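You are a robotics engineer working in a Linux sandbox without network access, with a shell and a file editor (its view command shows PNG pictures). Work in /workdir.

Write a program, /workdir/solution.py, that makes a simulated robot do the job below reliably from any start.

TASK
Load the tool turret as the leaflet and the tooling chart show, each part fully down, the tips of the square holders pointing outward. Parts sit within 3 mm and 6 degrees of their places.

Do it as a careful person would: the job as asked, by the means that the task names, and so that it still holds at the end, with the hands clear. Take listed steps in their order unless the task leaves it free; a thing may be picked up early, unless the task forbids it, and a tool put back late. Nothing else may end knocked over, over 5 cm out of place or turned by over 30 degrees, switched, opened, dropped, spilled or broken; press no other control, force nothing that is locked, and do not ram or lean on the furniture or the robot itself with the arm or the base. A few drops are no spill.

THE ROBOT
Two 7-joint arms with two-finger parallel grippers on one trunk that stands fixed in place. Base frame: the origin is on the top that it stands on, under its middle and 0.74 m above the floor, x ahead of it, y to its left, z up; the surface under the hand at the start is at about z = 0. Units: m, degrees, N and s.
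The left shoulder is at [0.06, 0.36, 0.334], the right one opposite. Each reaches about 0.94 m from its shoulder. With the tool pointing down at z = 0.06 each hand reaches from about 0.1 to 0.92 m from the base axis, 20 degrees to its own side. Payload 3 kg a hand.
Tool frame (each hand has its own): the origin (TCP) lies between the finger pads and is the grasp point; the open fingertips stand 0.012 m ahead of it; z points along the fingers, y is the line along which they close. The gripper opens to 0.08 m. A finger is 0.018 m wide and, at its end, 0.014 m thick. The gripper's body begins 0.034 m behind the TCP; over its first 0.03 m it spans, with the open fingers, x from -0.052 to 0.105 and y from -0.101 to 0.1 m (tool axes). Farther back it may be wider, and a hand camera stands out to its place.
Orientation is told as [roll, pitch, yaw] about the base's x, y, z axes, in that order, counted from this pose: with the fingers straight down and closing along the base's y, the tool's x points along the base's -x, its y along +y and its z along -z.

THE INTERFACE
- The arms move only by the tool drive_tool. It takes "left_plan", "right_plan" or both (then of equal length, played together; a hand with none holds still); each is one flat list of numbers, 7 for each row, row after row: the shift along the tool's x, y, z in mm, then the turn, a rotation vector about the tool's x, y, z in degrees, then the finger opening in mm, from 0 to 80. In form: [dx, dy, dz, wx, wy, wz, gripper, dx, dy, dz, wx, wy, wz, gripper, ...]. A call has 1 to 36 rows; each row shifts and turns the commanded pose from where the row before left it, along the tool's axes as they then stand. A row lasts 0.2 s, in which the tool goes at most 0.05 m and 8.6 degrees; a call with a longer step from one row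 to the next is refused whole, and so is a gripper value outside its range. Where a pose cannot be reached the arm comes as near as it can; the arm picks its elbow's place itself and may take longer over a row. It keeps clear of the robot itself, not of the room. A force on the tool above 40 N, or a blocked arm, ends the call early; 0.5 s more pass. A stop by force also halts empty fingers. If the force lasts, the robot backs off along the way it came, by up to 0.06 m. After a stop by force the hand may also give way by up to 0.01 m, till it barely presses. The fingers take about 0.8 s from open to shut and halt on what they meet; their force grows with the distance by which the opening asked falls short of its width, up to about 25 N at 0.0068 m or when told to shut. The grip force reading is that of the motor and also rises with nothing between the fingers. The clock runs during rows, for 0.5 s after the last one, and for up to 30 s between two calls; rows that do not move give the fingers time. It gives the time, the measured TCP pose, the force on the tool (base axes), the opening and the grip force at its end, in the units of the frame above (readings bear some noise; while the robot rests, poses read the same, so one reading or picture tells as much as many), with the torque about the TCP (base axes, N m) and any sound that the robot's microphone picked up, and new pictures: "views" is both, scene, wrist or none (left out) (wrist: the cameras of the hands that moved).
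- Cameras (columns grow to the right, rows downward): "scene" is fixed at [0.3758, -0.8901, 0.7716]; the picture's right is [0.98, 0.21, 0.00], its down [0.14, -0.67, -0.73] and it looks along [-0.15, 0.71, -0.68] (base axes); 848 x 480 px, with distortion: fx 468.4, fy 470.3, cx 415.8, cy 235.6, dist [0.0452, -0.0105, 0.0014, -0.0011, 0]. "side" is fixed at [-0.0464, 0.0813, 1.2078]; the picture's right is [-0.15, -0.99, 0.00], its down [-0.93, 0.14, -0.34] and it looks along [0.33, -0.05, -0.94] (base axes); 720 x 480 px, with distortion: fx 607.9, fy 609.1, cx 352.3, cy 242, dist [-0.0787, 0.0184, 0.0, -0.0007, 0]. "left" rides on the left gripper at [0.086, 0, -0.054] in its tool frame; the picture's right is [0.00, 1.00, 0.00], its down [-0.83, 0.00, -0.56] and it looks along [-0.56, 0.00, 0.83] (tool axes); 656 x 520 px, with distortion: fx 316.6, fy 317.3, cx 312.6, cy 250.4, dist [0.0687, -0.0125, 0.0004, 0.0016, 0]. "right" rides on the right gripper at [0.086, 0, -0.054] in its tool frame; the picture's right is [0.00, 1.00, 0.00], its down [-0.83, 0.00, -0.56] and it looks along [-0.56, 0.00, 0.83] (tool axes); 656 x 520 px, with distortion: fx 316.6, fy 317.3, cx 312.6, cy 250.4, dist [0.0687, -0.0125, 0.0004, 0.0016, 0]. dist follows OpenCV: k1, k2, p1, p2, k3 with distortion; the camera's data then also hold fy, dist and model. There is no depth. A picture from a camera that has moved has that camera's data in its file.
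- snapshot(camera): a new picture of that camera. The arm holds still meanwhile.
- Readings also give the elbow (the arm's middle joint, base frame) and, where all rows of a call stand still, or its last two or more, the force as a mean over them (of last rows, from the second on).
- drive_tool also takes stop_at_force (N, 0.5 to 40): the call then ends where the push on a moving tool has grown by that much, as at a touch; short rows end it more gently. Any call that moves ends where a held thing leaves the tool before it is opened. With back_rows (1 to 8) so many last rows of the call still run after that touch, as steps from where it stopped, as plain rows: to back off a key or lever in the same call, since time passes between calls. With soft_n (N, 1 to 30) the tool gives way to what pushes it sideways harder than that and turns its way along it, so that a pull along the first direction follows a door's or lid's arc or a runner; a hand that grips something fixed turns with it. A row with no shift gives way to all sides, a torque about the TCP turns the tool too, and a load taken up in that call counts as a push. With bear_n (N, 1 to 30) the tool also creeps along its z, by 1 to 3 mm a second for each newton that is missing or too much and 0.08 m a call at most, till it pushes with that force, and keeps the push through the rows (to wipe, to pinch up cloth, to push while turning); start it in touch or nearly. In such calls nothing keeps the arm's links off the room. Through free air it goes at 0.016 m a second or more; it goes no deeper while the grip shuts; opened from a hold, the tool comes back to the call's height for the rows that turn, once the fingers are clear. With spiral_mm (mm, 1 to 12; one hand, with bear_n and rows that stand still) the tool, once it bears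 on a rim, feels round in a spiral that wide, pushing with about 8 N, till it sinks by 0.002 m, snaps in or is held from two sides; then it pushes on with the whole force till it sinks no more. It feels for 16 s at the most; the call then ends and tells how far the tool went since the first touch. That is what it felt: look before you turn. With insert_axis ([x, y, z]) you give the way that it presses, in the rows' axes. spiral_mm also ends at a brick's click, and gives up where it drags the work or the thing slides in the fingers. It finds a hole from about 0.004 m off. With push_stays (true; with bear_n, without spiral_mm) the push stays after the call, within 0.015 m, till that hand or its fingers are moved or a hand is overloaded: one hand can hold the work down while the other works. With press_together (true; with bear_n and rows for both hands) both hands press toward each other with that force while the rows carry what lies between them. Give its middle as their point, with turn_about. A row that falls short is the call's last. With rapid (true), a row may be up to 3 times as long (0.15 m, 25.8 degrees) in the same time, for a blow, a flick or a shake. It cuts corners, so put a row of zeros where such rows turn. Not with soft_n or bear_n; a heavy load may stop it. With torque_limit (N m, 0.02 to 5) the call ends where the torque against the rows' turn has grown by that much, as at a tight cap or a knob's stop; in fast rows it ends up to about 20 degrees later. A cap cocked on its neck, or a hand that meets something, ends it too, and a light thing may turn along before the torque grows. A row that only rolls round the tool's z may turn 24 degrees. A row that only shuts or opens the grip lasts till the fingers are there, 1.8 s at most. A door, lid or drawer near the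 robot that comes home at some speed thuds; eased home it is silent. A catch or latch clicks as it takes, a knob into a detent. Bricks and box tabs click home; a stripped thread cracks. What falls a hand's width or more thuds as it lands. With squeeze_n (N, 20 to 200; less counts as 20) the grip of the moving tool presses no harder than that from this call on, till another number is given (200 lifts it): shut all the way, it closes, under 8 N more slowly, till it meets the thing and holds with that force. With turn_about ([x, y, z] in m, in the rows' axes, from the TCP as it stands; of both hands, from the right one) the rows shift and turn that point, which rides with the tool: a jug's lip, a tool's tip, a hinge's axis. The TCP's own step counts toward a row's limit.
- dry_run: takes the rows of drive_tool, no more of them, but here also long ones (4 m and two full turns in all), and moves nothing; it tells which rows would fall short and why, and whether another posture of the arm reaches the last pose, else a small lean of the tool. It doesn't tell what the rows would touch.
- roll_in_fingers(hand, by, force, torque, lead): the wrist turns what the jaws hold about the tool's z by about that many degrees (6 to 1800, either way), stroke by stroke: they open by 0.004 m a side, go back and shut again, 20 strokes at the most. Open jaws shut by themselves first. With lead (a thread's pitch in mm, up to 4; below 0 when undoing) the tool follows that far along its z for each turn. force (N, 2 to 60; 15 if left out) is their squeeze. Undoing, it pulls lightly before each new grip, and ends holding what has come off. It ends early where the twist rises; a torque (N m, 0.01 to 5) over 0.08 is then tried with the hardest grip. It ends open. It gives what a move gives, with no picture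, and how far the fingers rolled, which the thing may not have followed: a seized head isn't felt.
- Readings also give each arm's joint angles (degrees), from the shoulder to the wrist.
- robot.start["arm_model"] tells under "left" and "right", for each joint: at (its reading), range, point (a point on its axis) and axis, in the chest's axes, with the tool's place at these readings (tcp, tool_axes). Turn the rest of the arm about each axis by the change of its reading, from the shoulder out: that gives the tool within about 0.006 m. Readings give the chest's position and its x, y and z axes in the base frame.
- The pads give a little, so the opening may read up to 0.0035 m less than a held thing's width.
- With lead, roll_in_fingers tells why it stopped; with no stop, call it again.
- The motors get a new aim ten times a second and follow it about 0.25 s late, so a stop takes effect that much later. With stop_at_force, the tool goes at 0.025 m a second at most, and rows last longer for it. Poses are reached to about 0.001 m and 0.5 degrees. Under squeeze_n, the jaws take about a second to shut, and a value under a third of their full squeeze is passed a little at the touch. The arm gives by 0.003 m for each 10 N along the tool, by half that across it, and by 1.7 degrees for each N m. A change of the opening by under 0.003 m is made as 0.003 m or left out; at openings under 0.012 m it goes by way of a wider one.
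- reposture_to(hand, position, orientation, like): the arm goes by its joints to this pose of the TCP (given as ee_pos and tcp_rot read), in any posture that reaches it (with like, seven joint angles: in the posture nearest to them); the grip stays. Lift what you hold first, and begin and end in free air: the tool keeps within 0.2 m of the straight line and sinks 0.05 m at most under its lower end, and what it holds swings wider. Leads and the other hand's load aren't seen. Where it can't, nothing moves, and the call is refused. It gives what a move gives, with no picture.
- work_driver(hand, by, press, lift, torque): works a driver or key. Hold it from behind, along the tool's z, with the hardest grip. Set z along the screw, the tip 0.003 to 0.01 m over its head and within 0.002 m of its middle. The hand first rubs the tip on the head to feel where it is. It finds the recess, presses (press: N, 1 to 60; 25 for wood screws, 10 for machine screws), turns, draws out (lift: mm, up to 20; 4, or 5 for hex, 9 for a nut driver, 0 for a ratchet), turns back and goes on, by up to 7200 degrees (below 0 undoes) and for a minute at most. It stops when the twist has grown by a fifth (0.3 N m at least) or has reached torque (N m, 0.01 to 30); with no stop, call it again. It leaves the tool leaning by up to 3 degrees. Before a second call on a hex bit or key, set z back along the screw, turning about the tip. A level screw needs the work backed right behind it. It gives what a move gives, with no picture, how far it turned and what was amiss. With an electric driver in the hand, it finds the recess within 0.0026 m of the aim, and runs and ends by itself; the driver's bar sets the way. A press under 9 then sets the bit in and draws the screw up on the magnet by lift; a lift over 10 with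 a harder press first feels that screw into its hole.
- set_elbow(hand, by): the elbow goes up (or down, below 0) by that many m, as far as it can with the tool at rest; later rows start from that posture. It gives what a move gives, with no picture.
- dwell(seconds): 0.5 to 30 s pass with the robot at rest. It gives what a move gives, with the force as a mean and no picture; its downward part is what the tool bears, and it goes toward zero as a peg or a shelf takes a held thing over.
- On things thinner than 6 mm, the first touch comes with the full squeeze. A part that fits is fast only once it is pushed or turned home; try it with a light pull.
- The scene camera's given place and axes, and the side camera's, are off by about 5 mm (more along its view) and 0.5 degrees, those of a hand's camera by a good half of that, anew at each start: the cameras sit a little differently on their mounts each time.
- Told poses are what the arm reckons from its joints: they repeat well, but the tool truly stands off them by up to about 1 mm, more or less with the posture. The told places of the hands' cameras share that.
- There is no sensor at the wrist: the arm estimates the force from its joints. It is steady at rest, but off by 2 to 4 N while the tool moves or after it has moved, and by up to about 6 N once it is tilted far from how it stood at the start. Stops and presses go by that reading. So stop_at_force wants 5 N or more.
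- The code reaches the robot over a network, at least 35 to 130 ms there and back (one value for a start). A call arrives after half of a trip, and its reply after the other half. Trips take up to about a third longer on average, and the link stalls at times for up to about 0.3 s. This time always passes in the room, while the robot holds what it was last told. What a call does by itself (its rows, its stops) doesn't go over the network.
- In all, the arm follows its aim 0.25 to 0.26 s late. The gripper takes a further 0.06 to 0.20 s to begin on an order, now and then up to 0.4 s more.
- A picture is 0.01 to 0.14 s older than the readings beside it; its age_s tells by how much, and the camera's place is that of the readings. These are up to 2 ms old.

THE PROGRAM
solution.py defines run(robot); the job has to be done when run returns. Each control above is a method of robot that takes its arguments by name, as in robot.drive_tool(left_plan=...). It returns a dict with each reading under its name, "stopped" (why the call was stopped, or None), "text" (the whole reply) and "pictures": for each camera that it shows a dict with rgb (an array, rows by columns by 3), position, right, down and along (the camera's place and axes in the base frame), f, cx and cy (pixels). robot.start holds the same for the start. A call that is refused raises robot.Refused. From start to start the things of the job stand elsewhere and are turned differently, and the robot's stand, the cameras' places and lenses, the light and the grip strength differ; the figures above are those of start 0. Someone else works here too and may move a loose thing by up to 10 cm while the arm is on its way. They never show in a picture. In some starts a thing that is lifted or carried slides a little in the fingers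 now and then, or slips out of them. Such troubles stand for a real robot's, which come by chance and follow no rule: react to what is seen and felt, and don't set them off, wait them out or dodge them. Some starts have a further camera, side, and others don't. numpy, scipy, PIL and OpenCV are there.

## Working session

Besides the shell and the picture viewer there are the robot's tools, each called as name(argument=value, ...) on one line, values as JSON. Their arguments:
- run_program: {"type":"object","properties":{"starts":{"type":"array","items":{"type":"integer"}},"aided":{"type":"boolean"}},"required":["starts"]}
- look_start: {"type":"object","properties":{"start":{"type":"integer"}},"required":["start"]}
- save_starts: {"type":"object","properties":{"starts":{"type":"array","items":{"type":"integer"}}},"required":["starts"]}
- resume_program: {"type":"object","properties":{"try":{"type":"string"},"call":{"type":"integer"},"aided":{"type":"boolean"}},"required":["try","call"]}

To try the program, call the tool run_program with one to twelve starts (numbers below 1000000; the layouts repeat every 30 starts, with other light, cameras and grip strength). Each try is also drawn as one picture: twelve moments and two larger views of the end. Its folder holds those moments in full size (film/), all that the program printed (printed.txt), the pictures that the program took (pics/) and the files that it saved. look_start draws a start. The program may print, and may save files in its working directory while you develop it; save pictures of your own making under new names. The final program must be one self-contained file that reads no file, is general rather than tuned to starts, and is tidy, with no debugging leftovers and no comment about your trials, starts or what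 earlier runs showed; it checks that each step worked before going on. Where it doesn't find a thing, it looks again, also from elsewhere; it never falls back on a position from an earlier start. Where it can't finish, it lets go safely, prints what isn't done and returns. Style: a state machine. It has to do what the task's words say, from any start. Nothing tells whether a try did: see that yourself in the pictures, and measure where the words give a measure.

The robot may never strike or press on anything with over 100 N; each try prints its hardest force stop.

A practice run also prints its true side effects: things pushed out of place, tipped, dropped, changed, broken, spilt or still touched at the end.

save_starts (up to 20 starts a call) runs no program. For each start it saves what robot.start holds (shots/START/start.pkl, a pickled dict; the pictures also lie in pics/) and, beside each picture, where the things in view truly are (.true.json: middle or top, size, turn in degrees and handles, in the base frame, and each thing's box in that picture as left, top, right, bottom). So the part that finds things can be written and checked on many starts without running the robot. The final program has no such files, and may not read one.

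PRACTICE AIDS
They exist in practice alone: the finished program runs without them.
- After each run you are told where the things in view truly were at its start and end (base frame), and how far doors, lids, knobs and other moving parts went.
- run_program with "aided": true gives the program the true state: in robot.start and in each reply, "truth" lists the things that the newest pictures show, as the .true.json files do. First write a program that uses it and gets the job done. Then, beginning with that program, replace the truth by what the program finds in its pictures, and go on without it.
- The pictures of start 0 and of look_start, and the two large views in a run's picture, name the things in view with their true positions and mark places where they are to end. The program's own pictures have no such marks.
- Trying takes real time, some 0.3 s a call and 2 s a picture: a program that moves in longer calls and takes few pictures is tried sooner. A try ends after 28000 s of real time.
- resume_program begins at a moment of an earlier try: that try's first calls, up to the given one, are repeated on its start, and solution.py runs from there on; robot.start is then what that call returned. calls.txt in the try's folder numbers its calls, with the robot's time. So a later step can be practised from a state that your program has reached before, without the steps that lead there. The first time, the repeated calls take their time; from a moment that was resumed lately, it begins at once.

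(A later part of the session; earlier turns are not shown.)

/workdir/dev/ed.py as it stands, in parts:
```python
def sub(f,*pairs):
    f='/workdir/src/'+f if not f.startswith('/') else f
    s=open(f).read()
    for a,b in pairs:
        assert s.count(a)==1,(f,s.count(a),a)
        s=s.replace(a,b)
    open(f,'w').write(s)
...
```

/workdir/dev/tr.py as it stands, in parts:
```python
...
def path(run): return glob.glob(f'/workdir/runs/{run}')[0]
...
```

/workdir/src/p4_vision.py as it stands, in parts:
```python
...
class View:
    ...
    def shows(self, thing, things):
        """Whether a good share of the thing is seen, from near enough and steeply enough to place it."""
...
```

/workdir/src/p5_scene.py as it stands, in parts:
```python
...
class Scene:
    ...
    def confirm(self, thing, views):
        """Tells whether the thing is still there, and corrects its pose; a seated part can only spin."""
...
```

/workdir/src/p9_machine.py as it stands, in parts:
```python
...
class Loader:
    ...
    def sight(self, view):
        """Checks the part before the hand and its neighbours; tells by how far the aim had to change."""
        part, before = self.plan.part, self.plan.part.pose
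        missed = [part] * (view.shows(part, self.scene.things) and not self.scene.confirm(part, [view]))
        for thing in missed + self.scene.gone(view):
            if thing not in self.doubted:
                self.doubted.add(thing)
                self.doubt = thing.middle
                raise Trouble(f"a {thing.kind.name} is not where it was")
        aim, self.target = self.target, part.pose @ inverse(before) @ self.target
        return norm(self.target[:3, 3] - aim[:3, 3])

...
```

```bash
cd /workdir; cat src/p5_scene.py
```

```text
# --------------------------------------------------------------------- what is on the bench

CELL = 0.005
GROUND = np.moveaxis(np.mgrid[-0.15:0.9:CELL, -1.0:1.0:CELL], 0, -1)


class Verdict(namedtuple("Verdict", "gain support match edges")):
    """The area that a thing newly explains; the shares of its area that it does, and that have its colours;
    and the share of its outline that lies on edges."""

    @property
    def convincing(self):
        return self.support > 0.25 and self.match > 0.6 and self.edges > 0.28

    @property
    def plausible(self):
        return self.match > 0.25 and self.edges > 0.26


def share_out(finds, wanted):
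    """The things that suit the wanted kinds best, one of each find: {kind: (worth, thing)}."""
    worths = np.reshape([[find.get(kind, [0])[0] for kind in wanted] for find in finds], (len(finds), len(wanted)))
    return [finds[row][wanted[column]][1] for row, column in zip(*linear_sum_assignment(worths, maximize=True))
            if worths[row, column] > 0]


class Scene:
    """The things that are known, and the search for them in the views."""

    def __init__(self, arms):
        self.arms = arms
        self.things = [Thing(MAST)] + [Thing(FOOT, frame(arm.shoulder * (1, 1, 0))) for arm in arms]
        self.bench = None
        self.chance = np.random.default_rng(0)

    def all(self, *kinds):
        return [thing for thing in self.things if thing.kind in kinds]

    def without(self, *things):
        return [thing for thing in self.things if thing not in things]

    def scenery(self, *ignored):
        return self.without(*ignored) + ([self.bench] if self.bench else [])

    def missing(self):
        return PARTS + FURNITURE - Counter(thing.kind for thing in self.things)

    def balance(self, views):
        """Takes each camera's white balance from the commonest colour on the bench before the robot."""
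        places = at_height(np.mgrid[0.05:0.55:0.01, -0.45:0.45:0.01].reshape(2, -1).T, 0)
        for arm in self.arms:
            samples = []
            for view in (view for view in views if view.arm is arm):
                u, v = np.clip(view.project(places), 0, view.size - 1).astype(int).T
                samples.append(cv2.blur(view.rgb, (5, 5))[v, u][view.open[v, u]])
            samples = np.vstack(samples) + 1.0
            warmth = np.log(samples[:, 0] / samples[:, 2])
            counts, bounds = np.histogram(warmth, 100)
            commonest = bounds[ndimage.gaussian_filter1d(counts * 1.0, 1).argmax():][:2].mean()
            arm.white = np.median(samples[abs(warmth - commonest) < 0.07], 0) / BENCH_TINT
        for view in views:
            view.develop()

    def votes(self, views, colour, heights, blur):
        """For cells at these heights: how much of what is seen there has the colour, with no known cause."""
        seen, agreed = np.zeros((2, len(heights), GROUND.size // 2), np.float32)
        for view in views:
            coarse = np.moveaxis(np.mgrid[0:view.size[0] + 4:4, 0:view.size[1] + 4:4], 0, -1)
            depth, expected = (values.reshape(coarse.shape[:2]) for values in view.expect(self.scenery(), coarse.reshape(-1, 2)))
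            for layer, height in enumerate(heights):
                places = at_height(GROUND.reshape(-1, 2), height)
                pixels = view.project(places)
                shown = np.flatnonzero(view.flags_at(pixels))
                flags, cells = view.flags_at(pixels[shown]), tuple((pixels[shown] / 4 + 0.5).astype(int).T)
                clear = depth[cells] > view.depth(places[shown])
                news = (flags & expected[cells] == 0) | (self.bench is None)
                seen[layer, shown] += clear & (news | (expected[cells] != flag("any")))
                agreed[layer, shown] += clear & news & (flags & flag(colour) > 0)
        seen, agreed = ndimage.gaussian_filter(np.reshape([seen, agreed], (2, -1, *GROUND.shape[:2])), blur / CELL, axes=(2, 3))
        return agreed / (seen + 0.5)

    def find_bench(self, views):
        top = ndimage.binary_opening(self.votes(views, "bench", [0], CELL)[0] > 0.35, iterations=4)
        labels = ndimage.label(top)[0]
        if not labels.any():
            raise Trouble("the bench is not to be seen")
        (x0, y0), (x1, y1) = np.percentile(GROUND[labels == np.bincount(labels[top]).argmax()], (0, 100), 0)
        self.bench = Thing(Kind("bench", [box(x0 + 0.015, x1 - 0.015, y0 + 0.015, y1 - 0.015, -0.001, 0, "bench")]))
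        self.things.append(Thing(Kind("back wall", [box(x1, x1 + 0.1, y0, y1, 0, 0.9)])))

    def level(self, place):
        """The height of the bench, or of the turret or stand on it, under the place."""
        above = frame((*place[:2], 0.2), DOWN)
        return max([0] + [0.2 - float(paint(thing.kind.solids, inverse(thing.pose) @ above, np.float32(Z[:, None]))[0][0])
                          for thing in self.all(TURRET, HOLDER_STAND, TOOL_STAND)])

    def leads(self, kind, views):
        """The likeliest places for the key solid of a thing of that kind."""
        heights = [0.012, 0.028, 0.044, 0.06, 0.078] if kind in PARTS else [min(kind.length, DECK) - 0.002]
        blur = np.clip(kind.key.radius * 0.4, CELL * 0.6, 0.035)
        votes = self.votes(views, kind.key.colour.split()[0], heights, blur) * (self.bench.kind.key.sideways(GROUND) < 0)
        best = votes.max(0)
        peaks = (best == ndimage.maximum_filter(best, int(3 * blur / CELL) + 3)) & (best > 0.18)
        places = np.c_[GROUND[peaks], np.array(heights)[votes.argmax(0)[peaks]]]
        return places[np.argsort(-best[peaks])[:12]]

    def evidence(self, kind, views, place, spread, ignored=(), fineness=1):
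        grain = np.sqrt(kind.size * min(kind.key.radius, kind.size)) / 9 / fineness
        return Evidence(views, place, kind.size + spread, grain, self.scenery(*ignored), 5 if kind.size < 0.045 else 8)

    def match(self, thing, views):
        """The share of the thing's area in the views that has its colours; 1 if none shows it."""
        evidence = self.evidence(thing.kind, views, thing.middle, 0.003, [thing])
        return evidence.weigh(thing.kind.solids, thing.pose[None])[2][0] if evidence.views else 1

    def guesses(self, kind, views, place):
        """Things of that kind near the place, one for each way to rest that the colours speak for."""
        spread = max(0.012, kind.size * 0.4)
        evidence = self.evidence(kind, views, place, spread + norm(kind.key.middle - kind.middle))
        level = self.level(place) if kind in PARTS else 0
        poses = []
        for axes in kind.rests:
            upright = abs(axes[2, 2]) > 0.99
            yaws = np.arange(1 if upright and kind.symmetric else 12) * np.pi / 6
            if kind in BOARDS:
                yaws = np.linspace(-0.5, 0.5, 12)
            ways = ON_THE_LEVEL * (1, 1, 1, 1, 1, 0.035 / kind.size)
            poses.append(evidence.climb(kind, kind.resting(place[:2], turn(2, yaws) @ axes, level),
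                                        ways[:2] if len(yaws) == 1 else ways, spread / 1.5, self.chance))
            if evidence.weigh(kind.solids, poses[0][None])[1][0] > 0.8:
                break
        gains, supports, _ = evidence.weigh(kind.solids, np.array(poses))
        things = [Thing(kind, pose) for pose, gain, support in zip(poses, gains, supports)
                  if gain > 0.5 * gains.max() and support > 0.2]
        for thing in things:
            if thing.axis[2] > 0.99:
                self.choose_spin(thing, views, {TURRET: 8, SQUARE: 4}.get(kind, 1))
        return things

    def choose_spin(self, thing, views, count):
        """Picks the best of so many turns of the thing about its own axis."""
        if count > 1:
            poses = thing.pose @ spun(np.arange(count) * 2 * np.pi / count)
            evidence = self.evidence(thing.kind, views, thing.middle, 0.02, [thing], 3)
            thing.pose = poses[evidence.weigh(thing.kind.solids + thing.kind.faces, poses)[0].argmax()]

    def judge(self, thing, views, ways=ON_THE_LEVEL):
        """Fits the thing to its edges in the views, and tells how well they bear it out."""
        views = self.evidence(thing.kind, views, thing.middle, 0.01, [thing]).views
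        if not views:
            return Verdict(0, 0, 0, 0)
        edges = fit(thing, views, self.things, ways, 0.04 if thing.kind in BOARDS else 0.003 + 0.05 * thing.kind.size)
        evidence = self.evidence(thing.kind, views, thing.middle, 0.003, [thing], 1.5)
        return Verdict(*np.ravel(evidence.weigh(thing.kind.solids + thing.kind.faces, thing.pose[None])), edges)

    def overlaps(self, thing):
        points = apply(thing.pose, thing.kind.surface if thing.kind in PARTS else thing.kind.middle[None])
        return any((other.distance(points) < -0.004).mean() > 0.15 for other in self.without(thing))

    def search_furniture(self, views):
        for kinds in ([TURRET], BOARDS, [HOLDER_STAND], [TOOL_STAND]):
            self.search_at_rest(kinds, views)

    def search_parts(self, views):
        self.search_sockets(views, [DRILL, BORING_BAR, REAMER], TOOL_STAND)
        for kinds in ([ROUND, SQUARE], [STOP], [STOPPER], [SLEEVE], [DRILL], [BORING_BAR, REAMER]):
            self.search_sockets(views, kinds, TURRET, ROUND, SLEEVE, HOLDER_STAND, TOOL_STAND)
            self.search_at_rest(kinds, views)

    def search_at_rest(self, kinds, views):
        """Follows the leads for missing things that look alike, and shares them out among the kinds."""
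        wanted = [kind for kind in kinds for _ in range(self.missing()[kind])]
        kinds, known, finds = list(dict.fromkeys(wanted)), list(self.things), []
        for place in itertools.chain(*(self.leads(kind, views) for kind in kinds)):
            if len(finds) > len(wanted) + 1 or min(thing.distance(place[None])[0] for thing in self.things) < 0.003:
                continue
            near = self.evidence(kinds[0], views, place, 0.02).views
            find = {}
            for thing in itertools.chain(*(self.guesses(kind, near, place) for kind in kinds)):
                verdict = self.judge(thing, near)
                trace("lead", thing, verdict)
                worth = verdict.gain * verdict.edges ** 2 * (1.1 if thing.axis[2] > 0.99 else 1)
                if verdict.convincing and not self.overlaps(thing) and worth > find.get(thing.kind, [0])[0]:
                    find[thing.kind] = worth, thing
            if find:
                finds.append(find)
                self.things.append(max(find.values(), key=lambda option: option[0])[1])
        self.things[:] = known
        for thing in share_out(finds, wanted):
            self.things.append(thing)
            self.settle(thing, views)

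    def settle(self, thing, views):
        """Fits a thing at rest to its edges; a part is let lean where that fits clearly better."""
        level, rest = self.judge(thing, views), thing.pose
        evidence = self.evidence(thing.kind, views, thing.middle, 0.006, [thing], 1.5)
        if thing.kind not in PARTS or len(evidence.views) < 2:
            return level
        thing.pose = evidence.climb(thing.kind, rest[None], ANY_WAY * (1, 1, 1, 2, 2, 1), 0.002, self.chance)
        leaning = self.judge(thing, views, ANY_WAY)
        trace("settle", thing, level, leaning)
        if angle_between(thing.axis, rest[:3, 2]) > rad(5) and leaning.edges > level.edges + 0.04:
            return leaning
        thing.pose = rest
        return level

    def is_free(self, host, socket):
        mouth = apply(host.pose, np.array([(socket.x, socket.y, socket.top - 0.003)]))
        return all(thing.distance(mouth)[0] > 0 for thing in self.without(host))

    def carries(self, host):
        """Whether a part sits in one of the host's sockets."""
        return not all(self.is_free(host, socket) for socket in host.kind.sockets)

    def free_seats(self, kind, *hosts):
        """The poses of a part of that kind in the free sockets of upright things of the hosts' kinds."""
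        return [host.seat(socket, kind) for host in self.all(*hosts) if host.axis[2] > 0.99
                for socket in host.kind.sockets if fits(kind, socket) and self.is_free(host, socket)]

    def search_sockets(self, views, kinds, *hosts):
        """Looks for missing parts of these kinds in the sockets of the hosts."""
        wanted = [kind for kind in kinds for _ in range(self.missing()[kind])]
        finds = defaultdict(dict)
        for kind in dict.fromkeys(wanted):
            for seat in self.free_seats(kind, *hosts):
                thing = Thing(kind, seat)
                if self.match(thing, views) < 0.45:
                    continue
                self.choose_spin(thing, views, 1 if kind.symmetric else 24)
                verdict = self.judge(thing, views, 0.3 * ON_THE_LEVEL)
                trace("socket", thing, verdict)
                if verdict.match > 0.5 and verdict.edges > 0.3:
                    thing.pose = frame(seat[:3, 3], thing.pose[:3, :3])
                    finds[tuple(seat[:2, 3].round(2))][kind] = verdict.match * verdict.edges, thing
        self.things += share_out(list(finds.values()), wanted)

    def calibrate(self, views):
        """Finds how each hand camera sits on its mount, from what the views show of turret and stands."""
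        marks = self.all(TURRET, HOLDER_STAND, TOOL_STAND)
        scale = np.r_[[0.004] * 3, [0.008] * 3]
        for reach in (0.006, 0.005, 0.003, 0.002, 0.001):
            pairs = [(view, thing) for view in views for thing in marks
                     if view.depth(thing.middle) > 0.05 and view.flags_at(view.project(thing.middle))]
            edges = [Edges(view, thing, self.things, reach) for view, thing in pairs]
            mounts = [arm.mount for arm in self.arms]

            def posed(parameters):
                for arm, mount, change in zip(self.arms, mounts, parameters[:12].reshape(2, 6)):
                    arm.mount = mount @ twist(change * scale)
                return {thing: moved(thing.pose, thing.kind.middle, 0.004 * change @ ON_THE_LEVEL)
                        for thing, change in zip(marks, parameters[12:].reshape(-1, 3))}

            def poses(parameters):
                new = posed(parameters)
                return [new[thing] for _, thing in pairs]

            for thing, pose in posed(adjust(edges, poses, 12 + 3 * len(marks))).items():
                thing.pose = pose

    def prop_boards(self, views):
        for board in self.all(*BOARDS):
            self.judge(board, views)
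            self.things.append(Thing(prop(board.kind), board.pose))


    def placed(self):
        """The parts that sit in their places, by job."""
        placed = {}
        for turret, job in itertools.product(self.all(TURRET), JOBS):
            seat = loaded(turret, placed)[job].pose
            placed.update((job, part) for part in self.all(job[0]) if sits(part, seat))
        return placed

    def confirm(self, thing, views):
        """Tells whether the thing is still there, and corrects its pose; a seated part can only spin."""
        before, middle, seated = thing.pose, thing.middle, thing in self.placed().values()
        verdict = self.judge(thing, views)
        trace("confirm", thing, verdict, before)
        sights = middle - np.array([view.pose[:3, 3] for view in views])
        aside = (norm(np.cross(sights, thing.middle - middle)) / norm(sights)).max()
        there = verdict.plausible and not (seated and aside > 0.0035)
        if seated or not there:
            thing.pose = before @ spun(there * rotvec((inverse(before) @ thing.pose)[:3, :3])[2])
        return there

    def gone(self, view):
        """The loose things that are plainly not where the view should show them."""
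        return [thing for thing in self.all(*PARTS, HOLDER_STAND, TOOL_STAND)
                if view.depth(thing.middle) < 0.35 and view.shows(thing, self.things)
                and self.match(thing, [view]) < 0.3 and not self.confirm(thing, [view])]

    def review(self, views):
        """Forgets the loose things that the views show to be gone, and searches for all that is missing."""
        for kind in [*PARTS][::-1] + [HOLDER_STAND, TOOL_STAND]:
            for thing in self.all(kind):
                showing = [view for view in views if view.shows(thing, self.things)]
                if showing and not self.carries(thing) and not self.confirm(thing, showing):
                    self.things.remove(thing)
        self.search_furniture(views)
        self.search_parts(views)

    def upside_down(self, thing, view):
        """Whether the thing is a stopper whose flange lies toward the end that was taken for its foot."""
        if thing.kind is not STOPPER:
            return False
        pin, flange = Thing(PIN, thing.pose), Thing(FLANGE, thing.pose)
        ways = ANY_WAY[:3] if abs(thing.axis[2]) > 0.99 else ANY_WAY
        for reach in (0.002, 0.0015, 0.001, 0.0007, 0.0007):
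            def poses(parameters):
                changes = 0.004 * parameters[1:] @ ways
                return (moved(pin.pose, PIN.middle, changes),
                        moved(flange.pose, PIN.middle, changes) @ frame(0.004 * parameters[0] * Z))
            edges = [Edges(view, piece, self.without(thing) + [pin, flange], reach) for piece in (pin, flange)]
            pin.pose, flange.pose = poses(adjust(edges, poses, len(ways) + 1))
        offset = (inverse(pin.pose) @ flange.pose)[2, 3]
        trace("flange", thing, offset)
        return -0.0015 < offset < -0.0002

    def register(self, view, load):
        """Corrects the place of a view by the turret in it; tells by how much its told place was off."""
        turret = self.all(TURRET)[0]
        seen = Thing(TURRET, turret.pose)
        edges = fit(seen, [view], self.without(turret) + [load], ANY_WAY[:3], 0.003)
        error = seen.middle - turret.middle
        trace("register", error, edges)
        if edges < 0.2 or norm(error) > 0.004:
            return np.zeros(3)
        view.told, view.tool = shifted(view.told, -error), shifted(view.tool, -error)
        return error

    def measure(self, load, view):
        """Finds how the load lies in the fingers, between which it can slide and tip; tells whether it did."""
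        x, y, z = view.tool[:3, :3].T
        held, slid = (Thing(load.kind, view.tool @ load.pose) for _ in range(2))
        upward = np.cross(y, held.middle - view.pose[:3, 3])
        verdict = self.judge(held, [view], np.array([np.r_[y, 0 * y], np.r_[upward / norm(upward), 0 * y]]))
        trace("measure", held, verdict, view.tool @ load.pose)
        ways = np.array([np.r_[x, 0 * x], np.r_[z, 0 * z], np.r_[0 * y, 30 * y]])
        if verdict.edges < 0.4:
            slid.pose = shifted(slid.pose, y * (y @ (held.middle - slid.middle)))
            evidence = self.evidence(load.kind, [view], slid.middle, 0.02, fineness=1.5)
            slid.pose = evidence.climb(load.kind, slid.pose[None], ways, 0.006, self.chance)
            other = self.judge(slid, [view], ways)
            trace("measure", slid, other, held.pose)
            if other.edges > verdict.edges + 0.25:
                held, verdict = slid, other
        if verdict.plausible:
            load.pose = inverse(view.tool) @ held.pose
        return verdict.plausible
```

```bash
cd /workdir; cat src/p6_motion.py src/p7_planning.py
```

```text
# ------------------------------------------------------------------------------------ motion

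HOME = rad([-12, -33, -2, 146, -1, 67, -13])
PARK = rad([-65, -30, 0, 135, 0, 75, -13])
JOINT_WEIGHTS = np.array([1, 1, 0.8, 0.8, 0.4, 0.4, 0.25])
TRAVEL_GAP, LINK_GAP = 0.018, 0.012


class Trouble(Exception):
    """A step did not go as planned."""


class NoWay(Trouble):
    """An arm cannot get to a posture; nothing was touched."""


class Rig:
    """The robot, and the moves that keep it clear of the scene."""

    def __init__(self, robot):
        self.robot = robot
        self.arms = [Arm(name, robot.start) for name in ("left", "right")]
        self.scene = Scene(self.arms)

    def other(self, arm):
        return self.arms[arm is self.arms[0]]

    def command(self, control, **arguments):
        """Runs a control and tells why it was stopped, if it was."""
        reply = getattr(self.robot, control)(**arguments)
        for arm in self.arms:
            arm.read(reply)
        return reply["stopped"]

    def drive(self, arm, goal, step=0.03, **options):
        """Takes the tool straight to the goal, and tells why it was stopped, if it was."""
        offset = inverse(arm.pose) @ goal
        count = int(max(norm(offset[:3, 3]) / step, norm(rotvec(offset[:3, :3])) / rad(6))) + 1
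        way = np.concatenate([arm.pose[None], between(arm.pose, goal, count)])
        steps = inverse(way[:-1]) @ way[1:]
        rows = np.c_[steps[:, :3, 3] * 1000, np.degrees(rotvec(steps[:, :3, :3])), np.full(count, arm.asked * 1000)]
        for first in range(0, count, 36):
            stopped = self.command("drive_tool", **{f"{arm.name}_plan": rows[first:first + 36].ravel().tolist()}, **options)
            if stopped:
                return stopped
        return None

    def feel(self, arm, goal, step, force):
        """A straight move that ends at a touch. The force reading drifts, so a stop has to repeat."""
        for attempt in range(4):
            before = arm.pose
            stopped = self.drive(arm, goal, step, stop_at_force=force)
            if not stopped or norm(arm.pose[:3, 3] - goal[:3, 3]) < 0.004 or "left the tool" in stopped:
                break
            if attempt and norm(arm.pose[:3, 3] - before[:3, 3]) < 0.002:
                break
        return stopped

    def glide(self, arm, goal, step=0.03, force=None):
        """A straight move that has to arrive."""
        stopped = self.feel(arm, goal, step, force) if force else self.drive(arm, goal, step)
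        if norm(arm.pose[:3, 3] - goal[:3, 3]) > 0.003:
            if stopped:
                raise Trouble(f"the {arm.name} hand was stopped on its way")
            arm.barred.append(arm.joints)
            raise NoWay(f"the {arm.name} hand does not reach")

    def rise(self, arm, height):
        """Lifts the tool by that much, or as far as the arm follows freely."""
        poses = between(arm.pose, shifted(arm.pose, height * Z), 8)
        way = arm.follow(arm.joints, poses)
        room = self.link_room(arm, way, self.scene.things, self.other(arm).joints)
        free = np.cumprod((arm.slack(way).min(1) > rad(1)) & (room > min(room[0], 0) - 0.004)).sum()
        if free and height > 0.002:
            self.drive(arm, poses[free - 1], 0.015)

    def set_fingers(self, arm, opening):
        arm.asked = min(opening, WIDEST)
        self.command("drive_tool", **{f"{arm.name}_plan": [0.0] * 6 + [arm.asked * 1000]})

    def link_room(self, arm, joints, things, other_joints):
        """By how much the links in each posture are farther from everything than they must be."""
        balls, others = arm.balls(joints), self.other(arm).balls(other_joints)
        apart = (norm(balls[:, 6:, None] - others) - BALL_RADII[6:, None] - BALL_RADII).min((1, 2))
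        clear = clearance(things, balls[:, MOVING_LINKS], BALL_RADII[MOVING_LINKS], 0.08)
        return np.min([clear - LINK_GAP, apart - 0.02, arm.own_gap(balls) + 0.002], 0)

    def room(self, arm, joints):
        """The same for the whole arm, with its fingers and its load, when it travels."""
        things = self.scene.things
        points = [BODY_POINTS, finger_points(round(arm.opening, 3))]
        if arm.load:
            points.append(apply(arm.load.pose, arm.load.kind.surface))
        clear = clearance(things, apply(arm.tool(joints), np.vstack(points)[::2]), enough=TRAVEL_GAP + 0.01)
        return np.minimum(clear - TRAVEL_GAP, self.link_room(arm, joints, things, self.other(arm).joints))

    def route(self, arm, goal, shunned):
        """Postures that lead to the goal on free straight joint moves: a lazily checked road map."""
        nodes = np.array([arm.joints, goal])
        least = np.minimum(self.room(arm, nodes) - 0.003, 0)
        verdicts = {}

        def free(i, j):
            if (i, j) not in verdicts:
                share = np.linspace(0, 1, int(norm((nodes[i] - nodes[j]) * JOINT_WEIGHTS) / 0.035) + 3)
                limit = sum(least[k] * np.clip(1 - abs(share - at) * len(share) / 6, 0, 1)
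                            for k, at in ((i, 0), (j, 1)) if k < 2)
                way = nodes[i] + share[:, None] * (nodes[j] - nodes[i])
                verdicts[i, j] = (not any(norm(way - joints).min() < 0.1 for joints in shunned)
                                  and all((self.room(arm, way[k::3]) >= (limit + 0 * share)[k::3]).all() for k in range(3)))
            return verdicts[i, j]

        raised = [arm.follow(joints, between(pose, shifted(pose, 0.18 * Z), 6))[1::2]
                  for joints, pose in zip(nodes, arm.tool(nodes))]
        fresh = np.vstack(raised + [HOME, PARK])
        for spread in (0.2, 0.3, 0.4, 0.5, 0.7):
            fresh = fresh[(arm.slack(fresh).min(1) > rad(3)) & (self.room(arm, fresh) > 0)]
            nodes = np.vstack([nodes, fresh])
            costs = norm((nodes[:, None] - nodes) * JOINT_WEIGHTS) + 0.3
            for _ in range(60):
                for (i, j), verdict in verdicts.items():
                    costs[i, j] = costs[j, i] = costs[i, j] * verdict
                before = dijkstra(costs, indices=1, return_predecessors=True)[1]
                path = [0]
                while before[path[-1]] >= 0:
                    path.append(before[path[-1]])
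                if path[-1] != 1:
                    break
                if all(free(*sorted(pair)) for pair in zip(path, path[1:])):
                    return nodes[path[1:]]
            mix = self.scene.chance.dirichlet([0.5] * 3, 24) @ np.array([nodes[0], goal, HOME])
            fresh = mix + self.scene.chance.normal(0, spread, mix.shape)
        arm.barred.append(goal)
        raise NoWay(f"no free way for the {arm.name} arm")

    def legs(self, arm, start, end):
        """Splits a joint move into legs on which the tool goes nearly straight."""
        places = arm.tool(np.linspace(start, end, 9))[:, :3, 3]
        bulge = norm(places - np.linspace(places[0], places[-1], 9)).max()
        sag = min(places[0, 2], places[-1, 2]) - places[:, 2].min()
        if bulge < 0.09 and sag < 0.025 and abs(end - start).max() < rad(110):
            return [end]
        return self.legs(arm, start, (start + end) / 2) + self.legs(arm, (start + end) / 2, end)

    def travel(self, arm, goal):
        """Takes the arm to a posture through free air."""
        shunned = []
        for _ in range(5):
            path = [arm.joints, *self.route(arm, goal, shunned)]
            for joints in [leg for pair in zip(path, path[1:]) for leg in self.legs(arm, *pair)]:
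                if not self.hop(arm, joints):
                    shunned.append((arm.joints + joints) / 2)
                    break
                if abs(arm.joints - joints).max() > rad(20):
                    break
            else:
                return
        arm.barred.append(goal)
        raise NoWay(f"the {arm.name} arm does not get to its posture")

    def hop(self, arm, joints):
        """One leg of a travel, by the joints or else straight; tells whether the robot took it."""
        pose = arm.tool(joints)
        angles = Rotation.from_matrix(pose[:3, :3] @ DOWN).as_euler("xyz", True)
        try:
            stopped = self.command("reposture_to", hand=arm.name, position=pose[:3, 3].tolist(),
                                   orientation=angles.tolist(), like=np.degrees(joints).tolist())
        except self.robot.Refused:
            way = arm.follow(arm.joints, between(arm.pose, pose, 24))
            if arm.slack(way).min() < rad(1) or self.room(arm, way).min() < -0.006:
                return False
            stopped = self.drive(arm, pose)
        if stopped:
            raise Trouble(f"the {arm.name} arm was stopped ({stopped})")
        return True

    def park(self, arm):
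        if abs(arm.joints - PARK).max() > rad(20):
            self.travel(arm, PARK)


# ---------------------------------------------------------------------------------- planning

Grip = namedtuple("Grip", "cost pose width")              # pose: the tool in the part's frame
Stance = namedtuple("Stance", "cost tool hover")          # hover: the joints with the tool risen
Plan = namedtuple("Plan", "cost arm part width pick goal job", defaults=[None])
EASY, HARD = 5.5, 11                                      # costs: a plan is taken at once, or only as the last resort
RISE = 0.075
PLAY = 0.003                                              # the least gap between an open finger and its part
SPINS = spun(np.arange(24) * np.pi / 12)


@functools.cache
def grips(kind):
    """The ways to hold a part of that kind: both pads meet it, and nothing else of the hand does."""
    shape, found = Thing(kind), []
    for hold in kind.holds:
        offsets = sorted({sign * offset for offset in hold.offsets for sign in (1, -1)})
        pads = np.array([[(x, y, z) for x in (-0.006, 0, 0.006) for z in (-0.003, 0.003, 0.009)]
                         for y in (-hold.width / 2, hold.width / 2)])
        for height, offset, way, tilt in itertools.product(hold.heights, offsets, hold.ways, rad(np.arange(-180, 180, 15))):
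            for flip in range(1 if kind.symmetric else 2):
                pose = frame(height * Z, way) @ frame(offset * X, turn(1, tilt) @ DOWN @ turn(2, flip * np.pi)) @ frame(-PAD * Z)
                if (offset * np.sin(tilt) > -1e-6 and not (kind.symmetric and way is ENDWISE and tilt)
                        and shape.distance(apply(pose, pads)).min(1).max() < 0.0021
                        and shape.distance(apply(pose, BODY_POINTS)).min() > 0.004
                        and shape.distance(apply(pose, finger_points(hold.width + 0.002))).min() > 0.0009):
                    cost = 0.25 * hold.heights.index(height) + 80 * abs(offset) + 2 * (way is ENDWISE)
                    found.append(Grip(cost, pose, hold.width))
    return found


def lean_cost(tools):
    return 1.5 * np.arccos(np.clip(-tools[..., 2, 2], -1, 1)) ** 2


def holding(kind, poses, grip):
    """The tool poses with which the grip holds a part at any of these poses."""
    return (np.reshape(poses, (-1, 1, 4, 4)) @ (SPINS if kind.symmetric else SPINS[:1]) @ grip).reshape(-1, 4, 4)


def ranked(kind, *ends):
    """The grips worth trying for a part that has to be held at these poses, each after its least cost."""
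    bounds = [(grip.cost + sum(lean_cost(holding(kind, poses, grip.pose)).min() for poses in ends), grip)
              for grip in grips(kind)]
    return sorted((pair for pair in bounds if pair[0] < 7), key=lambda pair: pair[0])


def hand_costs(tools, width, things, leeway=0.0):
    """The cost of coming down to each tool pose with the fingers just open; inf where there is no room."""
    costs, tight = np.where(tools[:, 2, 2] < 0.05, lean_cost(tools), np.inf), np.zeros(len(tools), bool)
    for height, weight in ((0, 1), (0.02, 0), (RISE, 0.3)):
        for points, wanted, scale in ((finger_points(width + 2 * PLAY), 0.0012, 0.002), (BODY_POINTS, 0.006, 0.006)):
            free = np.isfinite(costs)
            gaps = clearance(things, apply(shifted(tools[free], height * Z), points), enough=wanted + 4 * scale) + leeway
            costs[free] += np.where(gaps > wanted / 4, 2 * weight * np.exp(np.minimum((wanted - gaps) / scale, 1)), np.inf)
            tight[free] |= gaps < wanted
    return costs + 7 * tight


def opening_for(tool, width, things):
    """The opening that shares the room fairly between the part and its neighbours."""
    for play in (0.008, 0.006, 0.0045):
        points = apply(shifted(tool, 0.004 * Z), finger_points(width + 2 * play))
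        if clearance(things, points[None] + (0, 0, 0))[0] > 0.7 * play:
            return width + 2 * play
    return width + 2 * PLAY


class Planner:
    """Chooses arms, grips and postures for looking and for carrying."""

    def __init__(self, rig):
        self.rig, self.scene = rig, rig.scene
        self.assessed = set()                             # parts known to stay within easy reach
        self.shifts = Counter()                           # how often each part was set aside

    def stance(self, arm, tools, costs, near, things, rise=RISE):
        """The cheapest free posture for one of the tool poses from which the tool can rise; or None."""
        free = np.flatnonzero(np.isfinite(costs))
        postures = [arm.postures(tool, 110 if len(free) < 8 else 50) for tool in tools[free]]
        which = np.repeat(free, [len(joints) for joints in postures])
        joints = np.vstack(postures + [np.zeros((0, 7))])

        def strain(joints):
            return (np.exp(-abs(arm.slack(joints)) / 0.12).sum(-1) + 0.12 * norm((joints - HOME) * JOINT_WEIGHTS)
                    + 0.07 * joints[..., 2] ** 2 + 0.05 * joints[..., 4] ** 2 + 0.1 * norm((joints - near) * JOINT_WEIGHTS))

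        order = np.argsort(costs[which] + 2 * strain(joints))
        for first in range(0, min(len(order), 600), 100):
            batch = order[first:first + 100]
            room = self.rig.link_room(arm, joints[batch], things, PARK)
            batch, room = batch[room > 0], room[room > 0]
            if not len(batch):
                continue
            way = arm.follow(joints[batch], [shifted(tools[which[batch]], z * Z) for z in np.linspace(0, rise, 4)])
            room = np.minimum(room, self.rig.link_room(arm, way[:, -1], things, PARK))
            swing = norm(np.diff(way, axis=1)).max(1)
            good = (room > 0) & (arm.slack(way).min((1, 2)) > rad(3)) & (swing < 0.22)
            for barred in arm.barred:
                good &= norm(way[:, -1] - barred) > 0.8
            totals = (costs[which[batch]] + strain(way[:, 0]) + strain(way[:, -1]) + np.exp(-abs(room) / 0.012)
                      + 10 * np.maximum(swing - 0.1, 0))
            if good.any():
                best = np.where(good, totals, np.inf).argmin()
                return Stance(totals[best], tools[which[batch[best]]], way[best, -1])
        return None

    def viewpoint(self, arm, tools):
        """A stance for the first of the tool poses, or one that costs clearly less; or None."""
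        tools = np.reshape(tools, (-1, 4, 4))
        free = clearance(self.scene.things, apply(tools, HAND_BALLS), HAND_RADII) > 0.015
        return self.stance(arm, tools, np.where(free, 0.02 * np.arange(len(tools)), np.inf), arm.joints, self.scene.things, 0)

    def picks(self, part, grip, things):
        """The stances, by arm, in which the part can be taken with the grip."""
        tools = holding(part.kind, part.pose, grip.pose)
        costs = hand_costs(tools, grip.width, things)
        stances = {arm: self.stance(arm, tools, costs, arm.joints, things) for arm in self.rig.arms}
        return {arm: stance for arm, stance in stances.items() if stance}

    def effort(self, part, things):
        """The cost of picking the part up among these things, unless it is plainly easy."""
        least = np.inf
        for bound, grip in ranked(part.kind, part.pose):
            if bound > least - 0.8 or least < 2:
                break
            least = min([least] + [grip.cost + stance.cost for stance in self.picks(part, grip, things).values()])
        return least

    def carry(self, part, goals):
        """The cheapest plan to take the part to the first of the goals that is easy to get to; or None.

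        Each goal is one or more poses that are equally good.
        """
        things, picks, best = self.scene.without(part), {}, None
        for goal in goals:
            for bound, grip in ranked(part.kind, part.pose, goal):
                if best and bound > best.cost - 1.2:
                    break
                if id(grip) not in picks:
                    picks[id(grip)] = self.picks(part, grip, things)
                starts = {arm: start for arm, start in picks[id(grip)].items()
                          if not best or grip.cost + start.cost < best.cost - 1}
                if not starts:
                    continue
                tools = holding(part.kind, goal, grip.pose)
                costs = hand_costs(tools, grip.width, things)
                for arm, start in starts.items():
                    end = self.stance(arm, tools, costs, start.hover, things)
                    if end and (not best or grip.cost + start.cost + end.cost < best.cost):
                        best = Plan(grip.cost + start.cost + end.cost, arm, part, grip.width, start, goal)
            if best and best.cost - best.pick.cost < EASY:
                break
        return best

    def set_down(self, arm, goal):
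        """The stance in which the arm's load is at the goal; or None."""
        tools = holding(arm.load.kind, goal, inverse(arm.load.pose))
        costs = hand_costs(tools, round(arm.opening, 3), self.scene.things, 0.0015)
        return self.stance(arm, tools, costs, arm.joints, self.scene.things)

    def rests(self, part):
        """Goals where a part can be set aside in the open, from upright to as tilted as it is now."""
        kind = part.kind
        places = at_height(np.mgrid[0.16:0.56:0.02, -0.8:0.8:0.02].reshape(2, -1).T, 0.02)
        room = np.min([thing.distance(places) for thing in self.scene.without(part)]
                      + [-self.scene.bench.kind.key.sideways(places) - 0.05], 0)
        reach = np.min([abs(norm(places[:, :2] - arm.shoulder[:2]) - 0.42) for arm in self.rig.arms], 0)
        away = norm(places[:, :2] - part.middle[:2])
        merit = (np.minimum(room, 0.14) - 0.3 * np.maximum(reach - 0.08, 0) - 0.04 * away
                 + self.scene.chance.normal(0, 0.004, len(places)))
        merit[(room < kind.size + 0.01) | (away < 0.05)] = -np.inf
        spots = []
        while len(spots) < 5 and np.isfinite(merit.max()):
            spots.append(places[merit.argmax(), :2])
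            merit[norm(places[:, :2] - spots[-1]) < 0.12] = -np.inf
        for axes in (axes for axes in kind.rests if axes[2, 2] > part.axis[2] - 0.1):
            standing = abs(axes[2, 2]) > 0.99
            yaws = np.arange(1 if standing and kind.symmetric else 8) * np.pi / 4
            if not standing or kind.length < 10 * kind.shank.radius:
                yield from (kind.resting(spot, turn(2, yaws) @ axes) for spot in spots)
            if axes[2, 2] > 0.99:
                yield from (seat @ spun(yaws) for seat in self.scene.free_seats(kind, HOLDER_STAND, TOOL_STAND))

    def in_the_way(self, seat, loose):
        """The loose parts that keep a part from coming down onto its seat."""
        points = np.vstack([apply(shifted(seat.pose, z * Z), seat.kind.surface) for z in (0, 0.03, 0.06)])
        return [part for part in loose if part.distance(points).min() < 0.002]

    def rescue(self, part, seats, fixed):
        """A plan to set the part aside, if what goes into the turret before it would hem it in; or None."""
        last = max(index for index, (kind, _) in enumerate(JOBS) if kind is part.kind)
        future = list(seats.values())[:max(last, len(STEPS[0]))]
        near = min(norm(other.middle - part.middle) for other in future) < 0.2
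        later = self.effort(part, fixed + future) if near else 0
        if later < 4 or self.effort(part, fixed) >= later - 1.5:
            self.assessed.add(part)
        elif self.effort(part, self.scene.without(part)) < later - 1:
            return self.aside(part)
        return None

    def aside(self, part):
        """A plan to set the part aside; or None."""
        if self.shifts[part] < 4 and not self.scene.carries(part):
            return self.carry(part, self.rests(part))
        return None

    def next_carry(self, jobs, placed):
        """A plan that does one of the jobs, or else makes way for one; or None."""
        seats = loaded(self.scene.all(TURRET)[0], placed)
        loose = [part for part in self.scene.all(*PARTS) if part not in placed.values()]
        loose.sort(key=lambda part: -round(part.axis[2], 1))
        for part in loose:
            if part not in self.assessed and (plan := self.rescue(part, seats, self.scene.without(*loose))):
                return plan
        plans, obstacles = [], []
        wanted = [part for part in loose if any(part.kind is kind for kind, _ in jobs)]
        for job, part in itertools.product(jobs, wanted):
            if part.kind is job[0]:
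                blocking = self.in_the_way(seats[job], [other for other in loose if other is not part])
                obstacles += blocking
                if not blocking and not self.scene.carries(part) and (plan := self.carry(part, [seats[job].pose])):
                    plans.append(plan._replace(job=job))
                    if plan.cost < EASY:
                        return plans[-1]
        near = [other for part in wanted + [seats[job] for job in jobs] for other in loose
                if norm(other.middle - part.middle) < 0.12]
        for part in dict.fromkeys(obstacles + wanted + near):
            if any(plan.cost < HARD for plan in plans):
                break
            if not (plans and self.shifts[part] and part.axis[2] > 0.99):
                plans += filter(None, [self.aside(part)])
        return min(plans, key=lambda plan: plan.cost, default=None)
```

```bash
cd /workdir; cat dev/ed.py; cat dev/build.py; cat dev/tr.py; ls dev; ls runs
```

```text
def sub(f,*pairs):
    f='/workdir/src/'+f if not f.startswith('/') else f
    s=open(f).read()
    for a,b in pairs:
        assert s.count(a)==1,(f,s.count(a),a)
        s=s.replace(a,b)
    open(f,'w').write(s)
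def block(f,start,end,new):
    """replace from the text start up to (not including) the text end"""
    f='/workdir/src/'+f if not f.startswith('/') else f
    s=open(f).read();assert s.count(start)==1,(s.count(start),start)
    a=s.index(start);b=s.index(end,a+len(start)) if end else len(s)
    open(f,'w').write(s[:a]+new+s[b:])
import sys,glob,re
def source(extra=None, upto=None):
    fs=sorted(glob.glob('/workdir/src/p*.py'))
    if upto: fs=[f for f in fs if any(u in f for u in upto)]
    s=''.join(open(f).read() for f in fs)
    return s+(open(extra).read() if extra else '')
HOOK='''

_run = run
def run(robot):
    r=REC[0]=Rec(robot); TR.clear()
    try: _run(r)
    finally: r.save(); pickle.dump(TR,open('trace.pkl','wb'))
'''
if __name__=='__main__':
    a=sys.argv[1:]
    s=source(a[1] if len(a)>1 else None)
    if a and a[0]=='dev': s+='\n'+open('/workdir/dev/hook.py').read()+HOOK
    else:
        s=re.sub(r'^ *trace\(.*\)\n','',s,flags=re.M);s=re.sub(r'\n{4,}','\n\n\n',s)
    open('/workdir/solution.py','w').write(s); print(len(s.splitlines()),'lines')
"""Print the trace of a run, with the truth beside it.  tr.py RUN [from to] [-g]"""
import sys,pickle,numpy as np,glob
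from scipy.spatial.transform import Rotation as R
np.set_printoptions(precision=2,suppress=True,linewidth=200)
TN={'round holder':'round tool holder','square holder':'square tool holder','red stopper':'blanking stopper','sleeve':'reducing sleeve'}
MID={'round holder':(0,0,.034),'square holder':(.012,0,.0325),'red stopper':(0,0,.022),'sleeve':(0,0,.019),'stock stop':(0,0,.034),'twist drill':(0,0,.058),'reamer':(0,0,.045),'boring bar':(0,0,.046),'holder stand':(0,0,.019),'tool stand':(0,0,.016)}
def path(run): return glob.glob(f'/workdir/runs/{run}')[0]
def load(run):
    p=path(run);return pickle.load(open(p+'/rec.pkl','rb')),pickle.load(open(p+'/trace.pkl','rb'))
def mid(th): return (th[1]@np.r_[MID[th[0]],1])[:3]
def tilt(P): return np.degrees(np.arccos(np.clip(P[2,2],-1,1)))
def vs(L,i,th):
    j=i
    while j>0 and L[j][0]!='snapshot': j-=1
    T=[t for t in (L[j][2].get('truth') or []) if t['name']==TN.get(th[0],th[0])]
    if not T: return None
    t=min(T,key=lambda t:np.linalg.norm(mid(th)-t['centre']));return (mid(th)-t['centre'])*1000,t['tilt']
def err(L,i,th):
    v=vs(L,i,th)
    return '' if v is None else f'err{np.round(v[0],1)} tilt {tilt(th[1]):.1f}/{v[1]}'
if __name__=='__main__':
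    a=[x for x in sys.argv[1:] if x[0]!='-'];L,T=load(a[0]);lo,hi=(int(a[1]),int(a[2])) if len(a)>2 else (0,1e9)
    last=lo
    for i,cpu,tag,*x in T:
        if not lo<=i<=hi: continue
        for k in range(last+1,i+1):
            r=L[k][2]
            if isinstance(r,str): 'found no way' in r or print(k,'REFUSED',L[k][0],r[:150])
            elif r.get('stopped'): ('changed by as much' in r['stopped'] or 'it sank' in r['stopped']) or print(k,'STOP',r['stopped'][:90])
        last=i
        if tag=='state':
            if x[0] in('RECOVER','REVIEW','INSPECT','LET_GO') or '-s' in sys.argv: print(i,f'--{x[0]} cpu {cpu:.0f} real {L[i][3]:.0f}')
        elif tag=='plan':
            p=x[0];print(i,'== PLAN',p and f"{p['part'][0]} {np.round(mid(p['part'])*1000)} tilt {tilt(p['part'][1]):.0f} {p['arm']} lean {180-tilt(p['tool']):.0f} cost {p['cost']:.1f} job {p['job']} q {np.round(np.degrees(p['hover'])).astype(int)}")
        elif tag=='confirm' and ('-c' in sys.argv or x[1][2]<0.6 or x[1][3]<0.33): print(i,'confirm',x[0][0],x[1][1:],'moved',np.round((x[0][1]-x[2])[:3,3]*1000,1),err(L,i,x[0]))
        elif tag=='measure' and '-q' not in sys.argv: print(i,'measure',x[1][1:],'d',np.round((mid(x[0])-mid((x[0][0],x[2])))*1000,1),'rot %.1f'%np.degrees(np.linalg.norm(R.from_matrix(x[0][1][:3,:3]@x[2][:3,:3].T).as_rotvec())),err(L,i,x[0]))
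        elif tag=='register' and '-r' in sys.argv: print(i,'register',np.round(x[0]*1000,1),round(x[1],2))
        elif tag=='glance' and (x[1][2]<0.5 or '-g' in sys.argv): print(i,'glance',x[0][0],x[1][1:],err(L,i,x[0]))
        elif tag=='flange' and ('-q' not in sys.argv or abs(x[1]-0.0005)>0.0003): print(i,'flange %.2f'%(x[1]*1000),err(L,i,x[0]))
        elif tag=='grip' and '-q' not in sys.argv: print(i,'grip',x[1],x[2])
        elif tag in('lower','spiral'): print(i,tag,'short %.1f'%(x[1]*1000),x[2],(x[0] or '')[31:50])
        elif tag in('lead','socket','settle') and '-l' in sys.argv: print(i,tag,x[0][0],np.round(mid(x[0])*1000) if x[0][0] in MID else '',round(tilt(x[0][1])),*[v[1:] for v in x[1:]])
    print('calls',len(L),'cpu %.0f real %.0f'%(T[-1][1],L[-1][3]))
__pycache__
all.sh
ba0.py
build.py
c1.py
c2.py
cal0.npy
col.pkl
data.py
dry.py
ed.py
exp1.py
fake.py
hook.py
kin0.py
lib0.py
lib1.py
lk.py
m1.py
m2.py
m3.py
mont.py
p1.py
p2.py
pf.py
pl.py
scenes
shp.py
sl.py
so.py
so2.py
so3.py
so4.py
st.py
survey.py
t1.py
t2.py
tr.py
truth.py
v1.py
v2.py
v3.py
v4.py
v5.py
v6.py
vis0.py
why.py
why2.py
x_dry.py
x_keep.py
x_prof.py
x_survey.py
002_start1
004_start0
005_start0
006_start0
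007_start15
007_start3
008_start1
008_start13
008_start15
008_start22
008_start23
008_start25
008_start27
008_start28
008_start3
008_start4
008_start7
008_start8
009_start10
009_start11
009_start12
009_start14
009_start2
009_start30
009_start5
009_start6
009_start9
010_start16
010_start17
010_start18
010_start19
010_start20
010_start21
010_start24
010_start26
010_start29
011_start0
011_start2
012_start0
013_start1
013_start3
013_start5
013_start6
013_start7
013_start9
014_start0
014_start3
015_start22
016_start13
016_start22
016_start23
016_start3
016_start4
016_start8
```

```bash
cd /workdir; python - <<'E'
import sys; sys.path.insert(0,'dev')
from ed import *
sub('p9_machine.py',('''        missed = [part] * (view.shows(part, self.scene.things) and not self.scene.confirm(part, [view]))
''','''        missed = [part] if view.shows(part, self.scene.things) and not self.scene.confirm(part, [view]) else []
'''))
E
cd dev; for s in 3 4; do echo "#### $s"; python tr.py 016_start$s; cat ../runs/016_start$s/printed.txt | tail -20; done
```

```text
#### 3
54 == PLAN square holder [542. 188.  32.] tilt 0 left lean 0 cost 3.2 job 1 q [ 11  12   6 137  -2  31 -24]
60 confirm square holder [-0.68  0.17  0.06] moved [-3.6 -3.9  0. ] err[32.3 95.3 12.5] tilt 0.0/90
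60 --RECOVER cpu 59 real 239
61 --REVIEW cpu 59 real 241
67 confirm square holder [-0.97  0.02  0.01] moved [ 2.1 -1.9  0. ] err[38.  97.3 12.5] tilt 0.0/90
67 == PLAN square holder [ 173. -168.   32.] tilt 0 left lean 0 cost 1.7 job 1 q [  51   20   25  128  -15   35 -117]
75 grip 0.04 0.0402
77 measure [0.42 0.74 0.49] d [-0.  -0.1 -0. ] rot 0.0 err[ 0.4 -0.7  0. ] tilt 0.4/0
79 measure [0.61 0.88 0.51] d [-0.3 -0.5  0.4] rot 0.0 err[-0.4 -0.1  0.2] tilt 0.1/0
82 measure [0.61 0.85 0.51] d [ 0.3  0.7 -0.4] rot 0.0 err[-0.2  0.4 -0.2] tilt 0.2/1
84 lower short 0.2 [ 2.3  0.6 -2.8] the force on the to
87 == PLAN stock stop [ 166. -269.   14.] tilt 83 right lean 38 cost 16.3 job None q [-70  78  83 165 -64 100  53]
103 == PLAN stock stop [ 166. -269.   14.] tilt 83 right lean 38 cost 17.5 job None q [110 -78 -97 165 -64 100  53]
117 == PLAN stock stop [ 166. -269.   14.] tilt 83 right lean 40 cost 17.1 job None q [ 48  -7  -2 170  -8  57  20]
124 grip 0.032 0.0316
126 measure [0.87 0.93 0.64] d [-0.1 -0.  -0. ] rot 0.0 err[ 0.1 -0.1  0.4] tilt 83.0/83
130 measure [0.35 0.94 0.69] d [0.6 0.2 0.4] rot 0.0 err[0.8 0.3 0.1] tilt 0.1/1
133 measure [0.55 0.98 0.65] d [-0.2 -0.1 -0.4] rot 0.0 err[ 0.2 -0.6 -0.3] tilt 0.4/1
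135 lower short 0.0 [-1.2  1.4 -0.1] the force on the to
138 == PLAN red stopper [206.  72.  22.] tilt 0 right lean 15 cost 3.1 job 3 q [ 48  11  20 142  18  34  54]
calls 148 cpu 89 real 403
grip: a square holder is not where it was
Traceback (most recent call last):
  File "solution.py", line 1935, in run
    try: _run(r)
         ~~~~^^^
  File "solution.py", line 1896, in run
    Loader(robot).run()
    ~~~~~~~~~~~~~~~~~^^
  File "solution.py", line 1649, in run
    state = getattr(self, state.name.lower())()
  File "solution.py", line 1732, in grip
    correction = self.sight(view)
  File "solution.py", line 1704, in sight
    missed = [part] * (view.shows(part, self.scene.things) and not self.scene.confirm(part, [view]))
             ~~~~~~~^~~~~~~~~~~~~~~~~~~~~~~~~~~~~~~~~~~~~~~~~~~~~~~~~~~~~~~~~~~~~~~~~~~~~~~~~~~~~~~~
TypeError: can't multiply sequence by non-int of type 'numpy.bool'
#### 4
54 == PLAN square holder [242. 471.  32.] tilt 0 left lean 15 cost 5.1 job 1 q [ -65    4   10  157 -155  -30   35]
59 confirm square holder [-0.49  0.28  0.04] moved [-0.7 -0.6  0. ] err[25.9  0.7 -0.5] tilt 0.0/176
59 --RECOVER cpu 65 real 258
60 --REVIEW cpu 65 real 260
68 confirm square holder [-0.66  0.16  0.07] moved [0.4 0.4 0. ] err[27.1 -0.7 -0.5] tilt 0.0/180
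68 == PLAN square holder [130. -73.  32.] tilt 0 left lean 15 cost 2.4 job 1 q [  54    7   22  144   20   36 -127]
77 grip 0.04 0.0399
79 measure [0.22 0.81 0.43] d [ 0.2 -0.4 -0.4] rot 0.0 err[-0.6 -1.3  0.1] tilt 0.2/0
82 measure [0.36 0.87 0.45] d [-0.2 -0.5  0.4] rot 0.0 err[-2.2 -0.1 -0.7] tilt 0.1/0
85 measure [0.39 0.88 0.48] d [-0.  0.  0.] rot 0.0 err[-1.4 -0.1 -0.8] tilt 0.1/0
88 lower short 29.2 [-3.2  0.5 -3.4] he force on the too
90 lower short -0.6 [-2.5 -0.6 -0.1] 
93 == PLAN red stopper [438. 391.  22.] tilt 0 left lean 0 cost 1.7 job 3 q [ -4  -1  -1 160   0  21 -48]
99 flange 0.46 err[ 0.3 -0.1  0. ] tilt 0.0/0
100 grip 0.02 0.0189
102 measure [0.9  0.93 0.8 ] d [-0.1  0.1 -0.1] rot 0.0 err[ 0.5 -0.2 -0.5] tilt 0.3/0
102 flange 0.34 err[ 0.5 -0.2 -0.5] tilt 0.3/0
104 measure [0.86 0.91 0.76] d [ 0.3 -0.3  0.4] rot 0.0 err[ 0.3 -1.  -0.7] tilt 0.2/0
107 measure [0.85 0.9  0.77] d [-0.3  0.1 -0.2] rot 0.0 err[-0.4 -0.6 -0.3] tilt 0.2/0
109 lower short -0.7 [-2.3 -0.3  1.7] the force on the to
112 == PLAN red stopper [ 288. -492.   22.] tilt 0 right lean 30 cost 3.1 job 8 q [-37  -5   3 161   9  54   7]
120 flange 0.62 err[-0.1  0.1  0. ] tilt 0.0/0
121 grip 0.02 0.0189
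123 measure [0.88 0.93 0.76] d [-0.3 -0.  -0.1] rot 0.0 err[ 0.1 -0.  -0.7] tilt 0.3/0
123 flange 1.44 err[ 0.1 -0.  -0.7] tilt 0.3/0
127 measure [0.88 0.92 0.65] d [ 0.9  0.5 -0. ] rot 0.0 err[-0.5  0.1 -0.6] tilt 0.2/1
130 measure [0.86 0.91 0.69] d [-0.  -0.5 -0.2] rot 0.0 err[ 0.2  0.4 -0.9] tilt 0.2/0
132 lower short -0.6 [-1.1 -0.3  3. ] 
135 == PLAN square holder [214. 490.  20.] tilt 90 left lean 45 cost 5.5 job None q [-67  -6   9 167  23  63   9]
140 confirm square holder [0.62 0.93 0.26] moved [1.4 1.6 0. ] err[ -0.1  19.2 -13. ] tilt 90.0/180
143 confirm square holder [0.55 0.82 0.2 ] moved [-1.2 -0.5  0. ] err[ -0.8  18.9 -13. ] tilt 90.0/180
143 --RECOVER cpu 90 real 428
144 --REVIEW cpu 90 real 429
157 confirm square holder [0.53 0.84 0.26] moved [-6.8 -4.   0. ] err[ -2.9  16.6 -13. ] tilt 90.0/180
192 == PLAN None
192 --REVIEW cpu 114 real 496
228 == PLAN None
228 --REVIEW cpu 127 real 571
264 == PLAN square holder [217. 488.  30.] tilt 119 left lean 31 cost 8.2 job None q [-117  -70   84  170   69  100  -22]
273 grip 0.04 0.0197
274 --RECOVER cpu 146 real 670
275 --REVIEW cpu 146 real 671
321 == PLAN None
321 --REVIEW cpu 170 real 736
358 == PLAN None
358 --LET_GO cpu 176 real 805
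calls 360 cpu 176 real 811
approach: a square holder is not where it was
grip: a square holder is not where it was
grip: the fingers did not close on the square holder
Not done: square holder in station 6, round holder in station 2, round holder in station 4, round holder in station 5, round holder in station 7, sleeve in station 2, sleeve in station 5, stock stop in station 7, boring bar in station 4, reamer in station 5, twist drill in station 2
```

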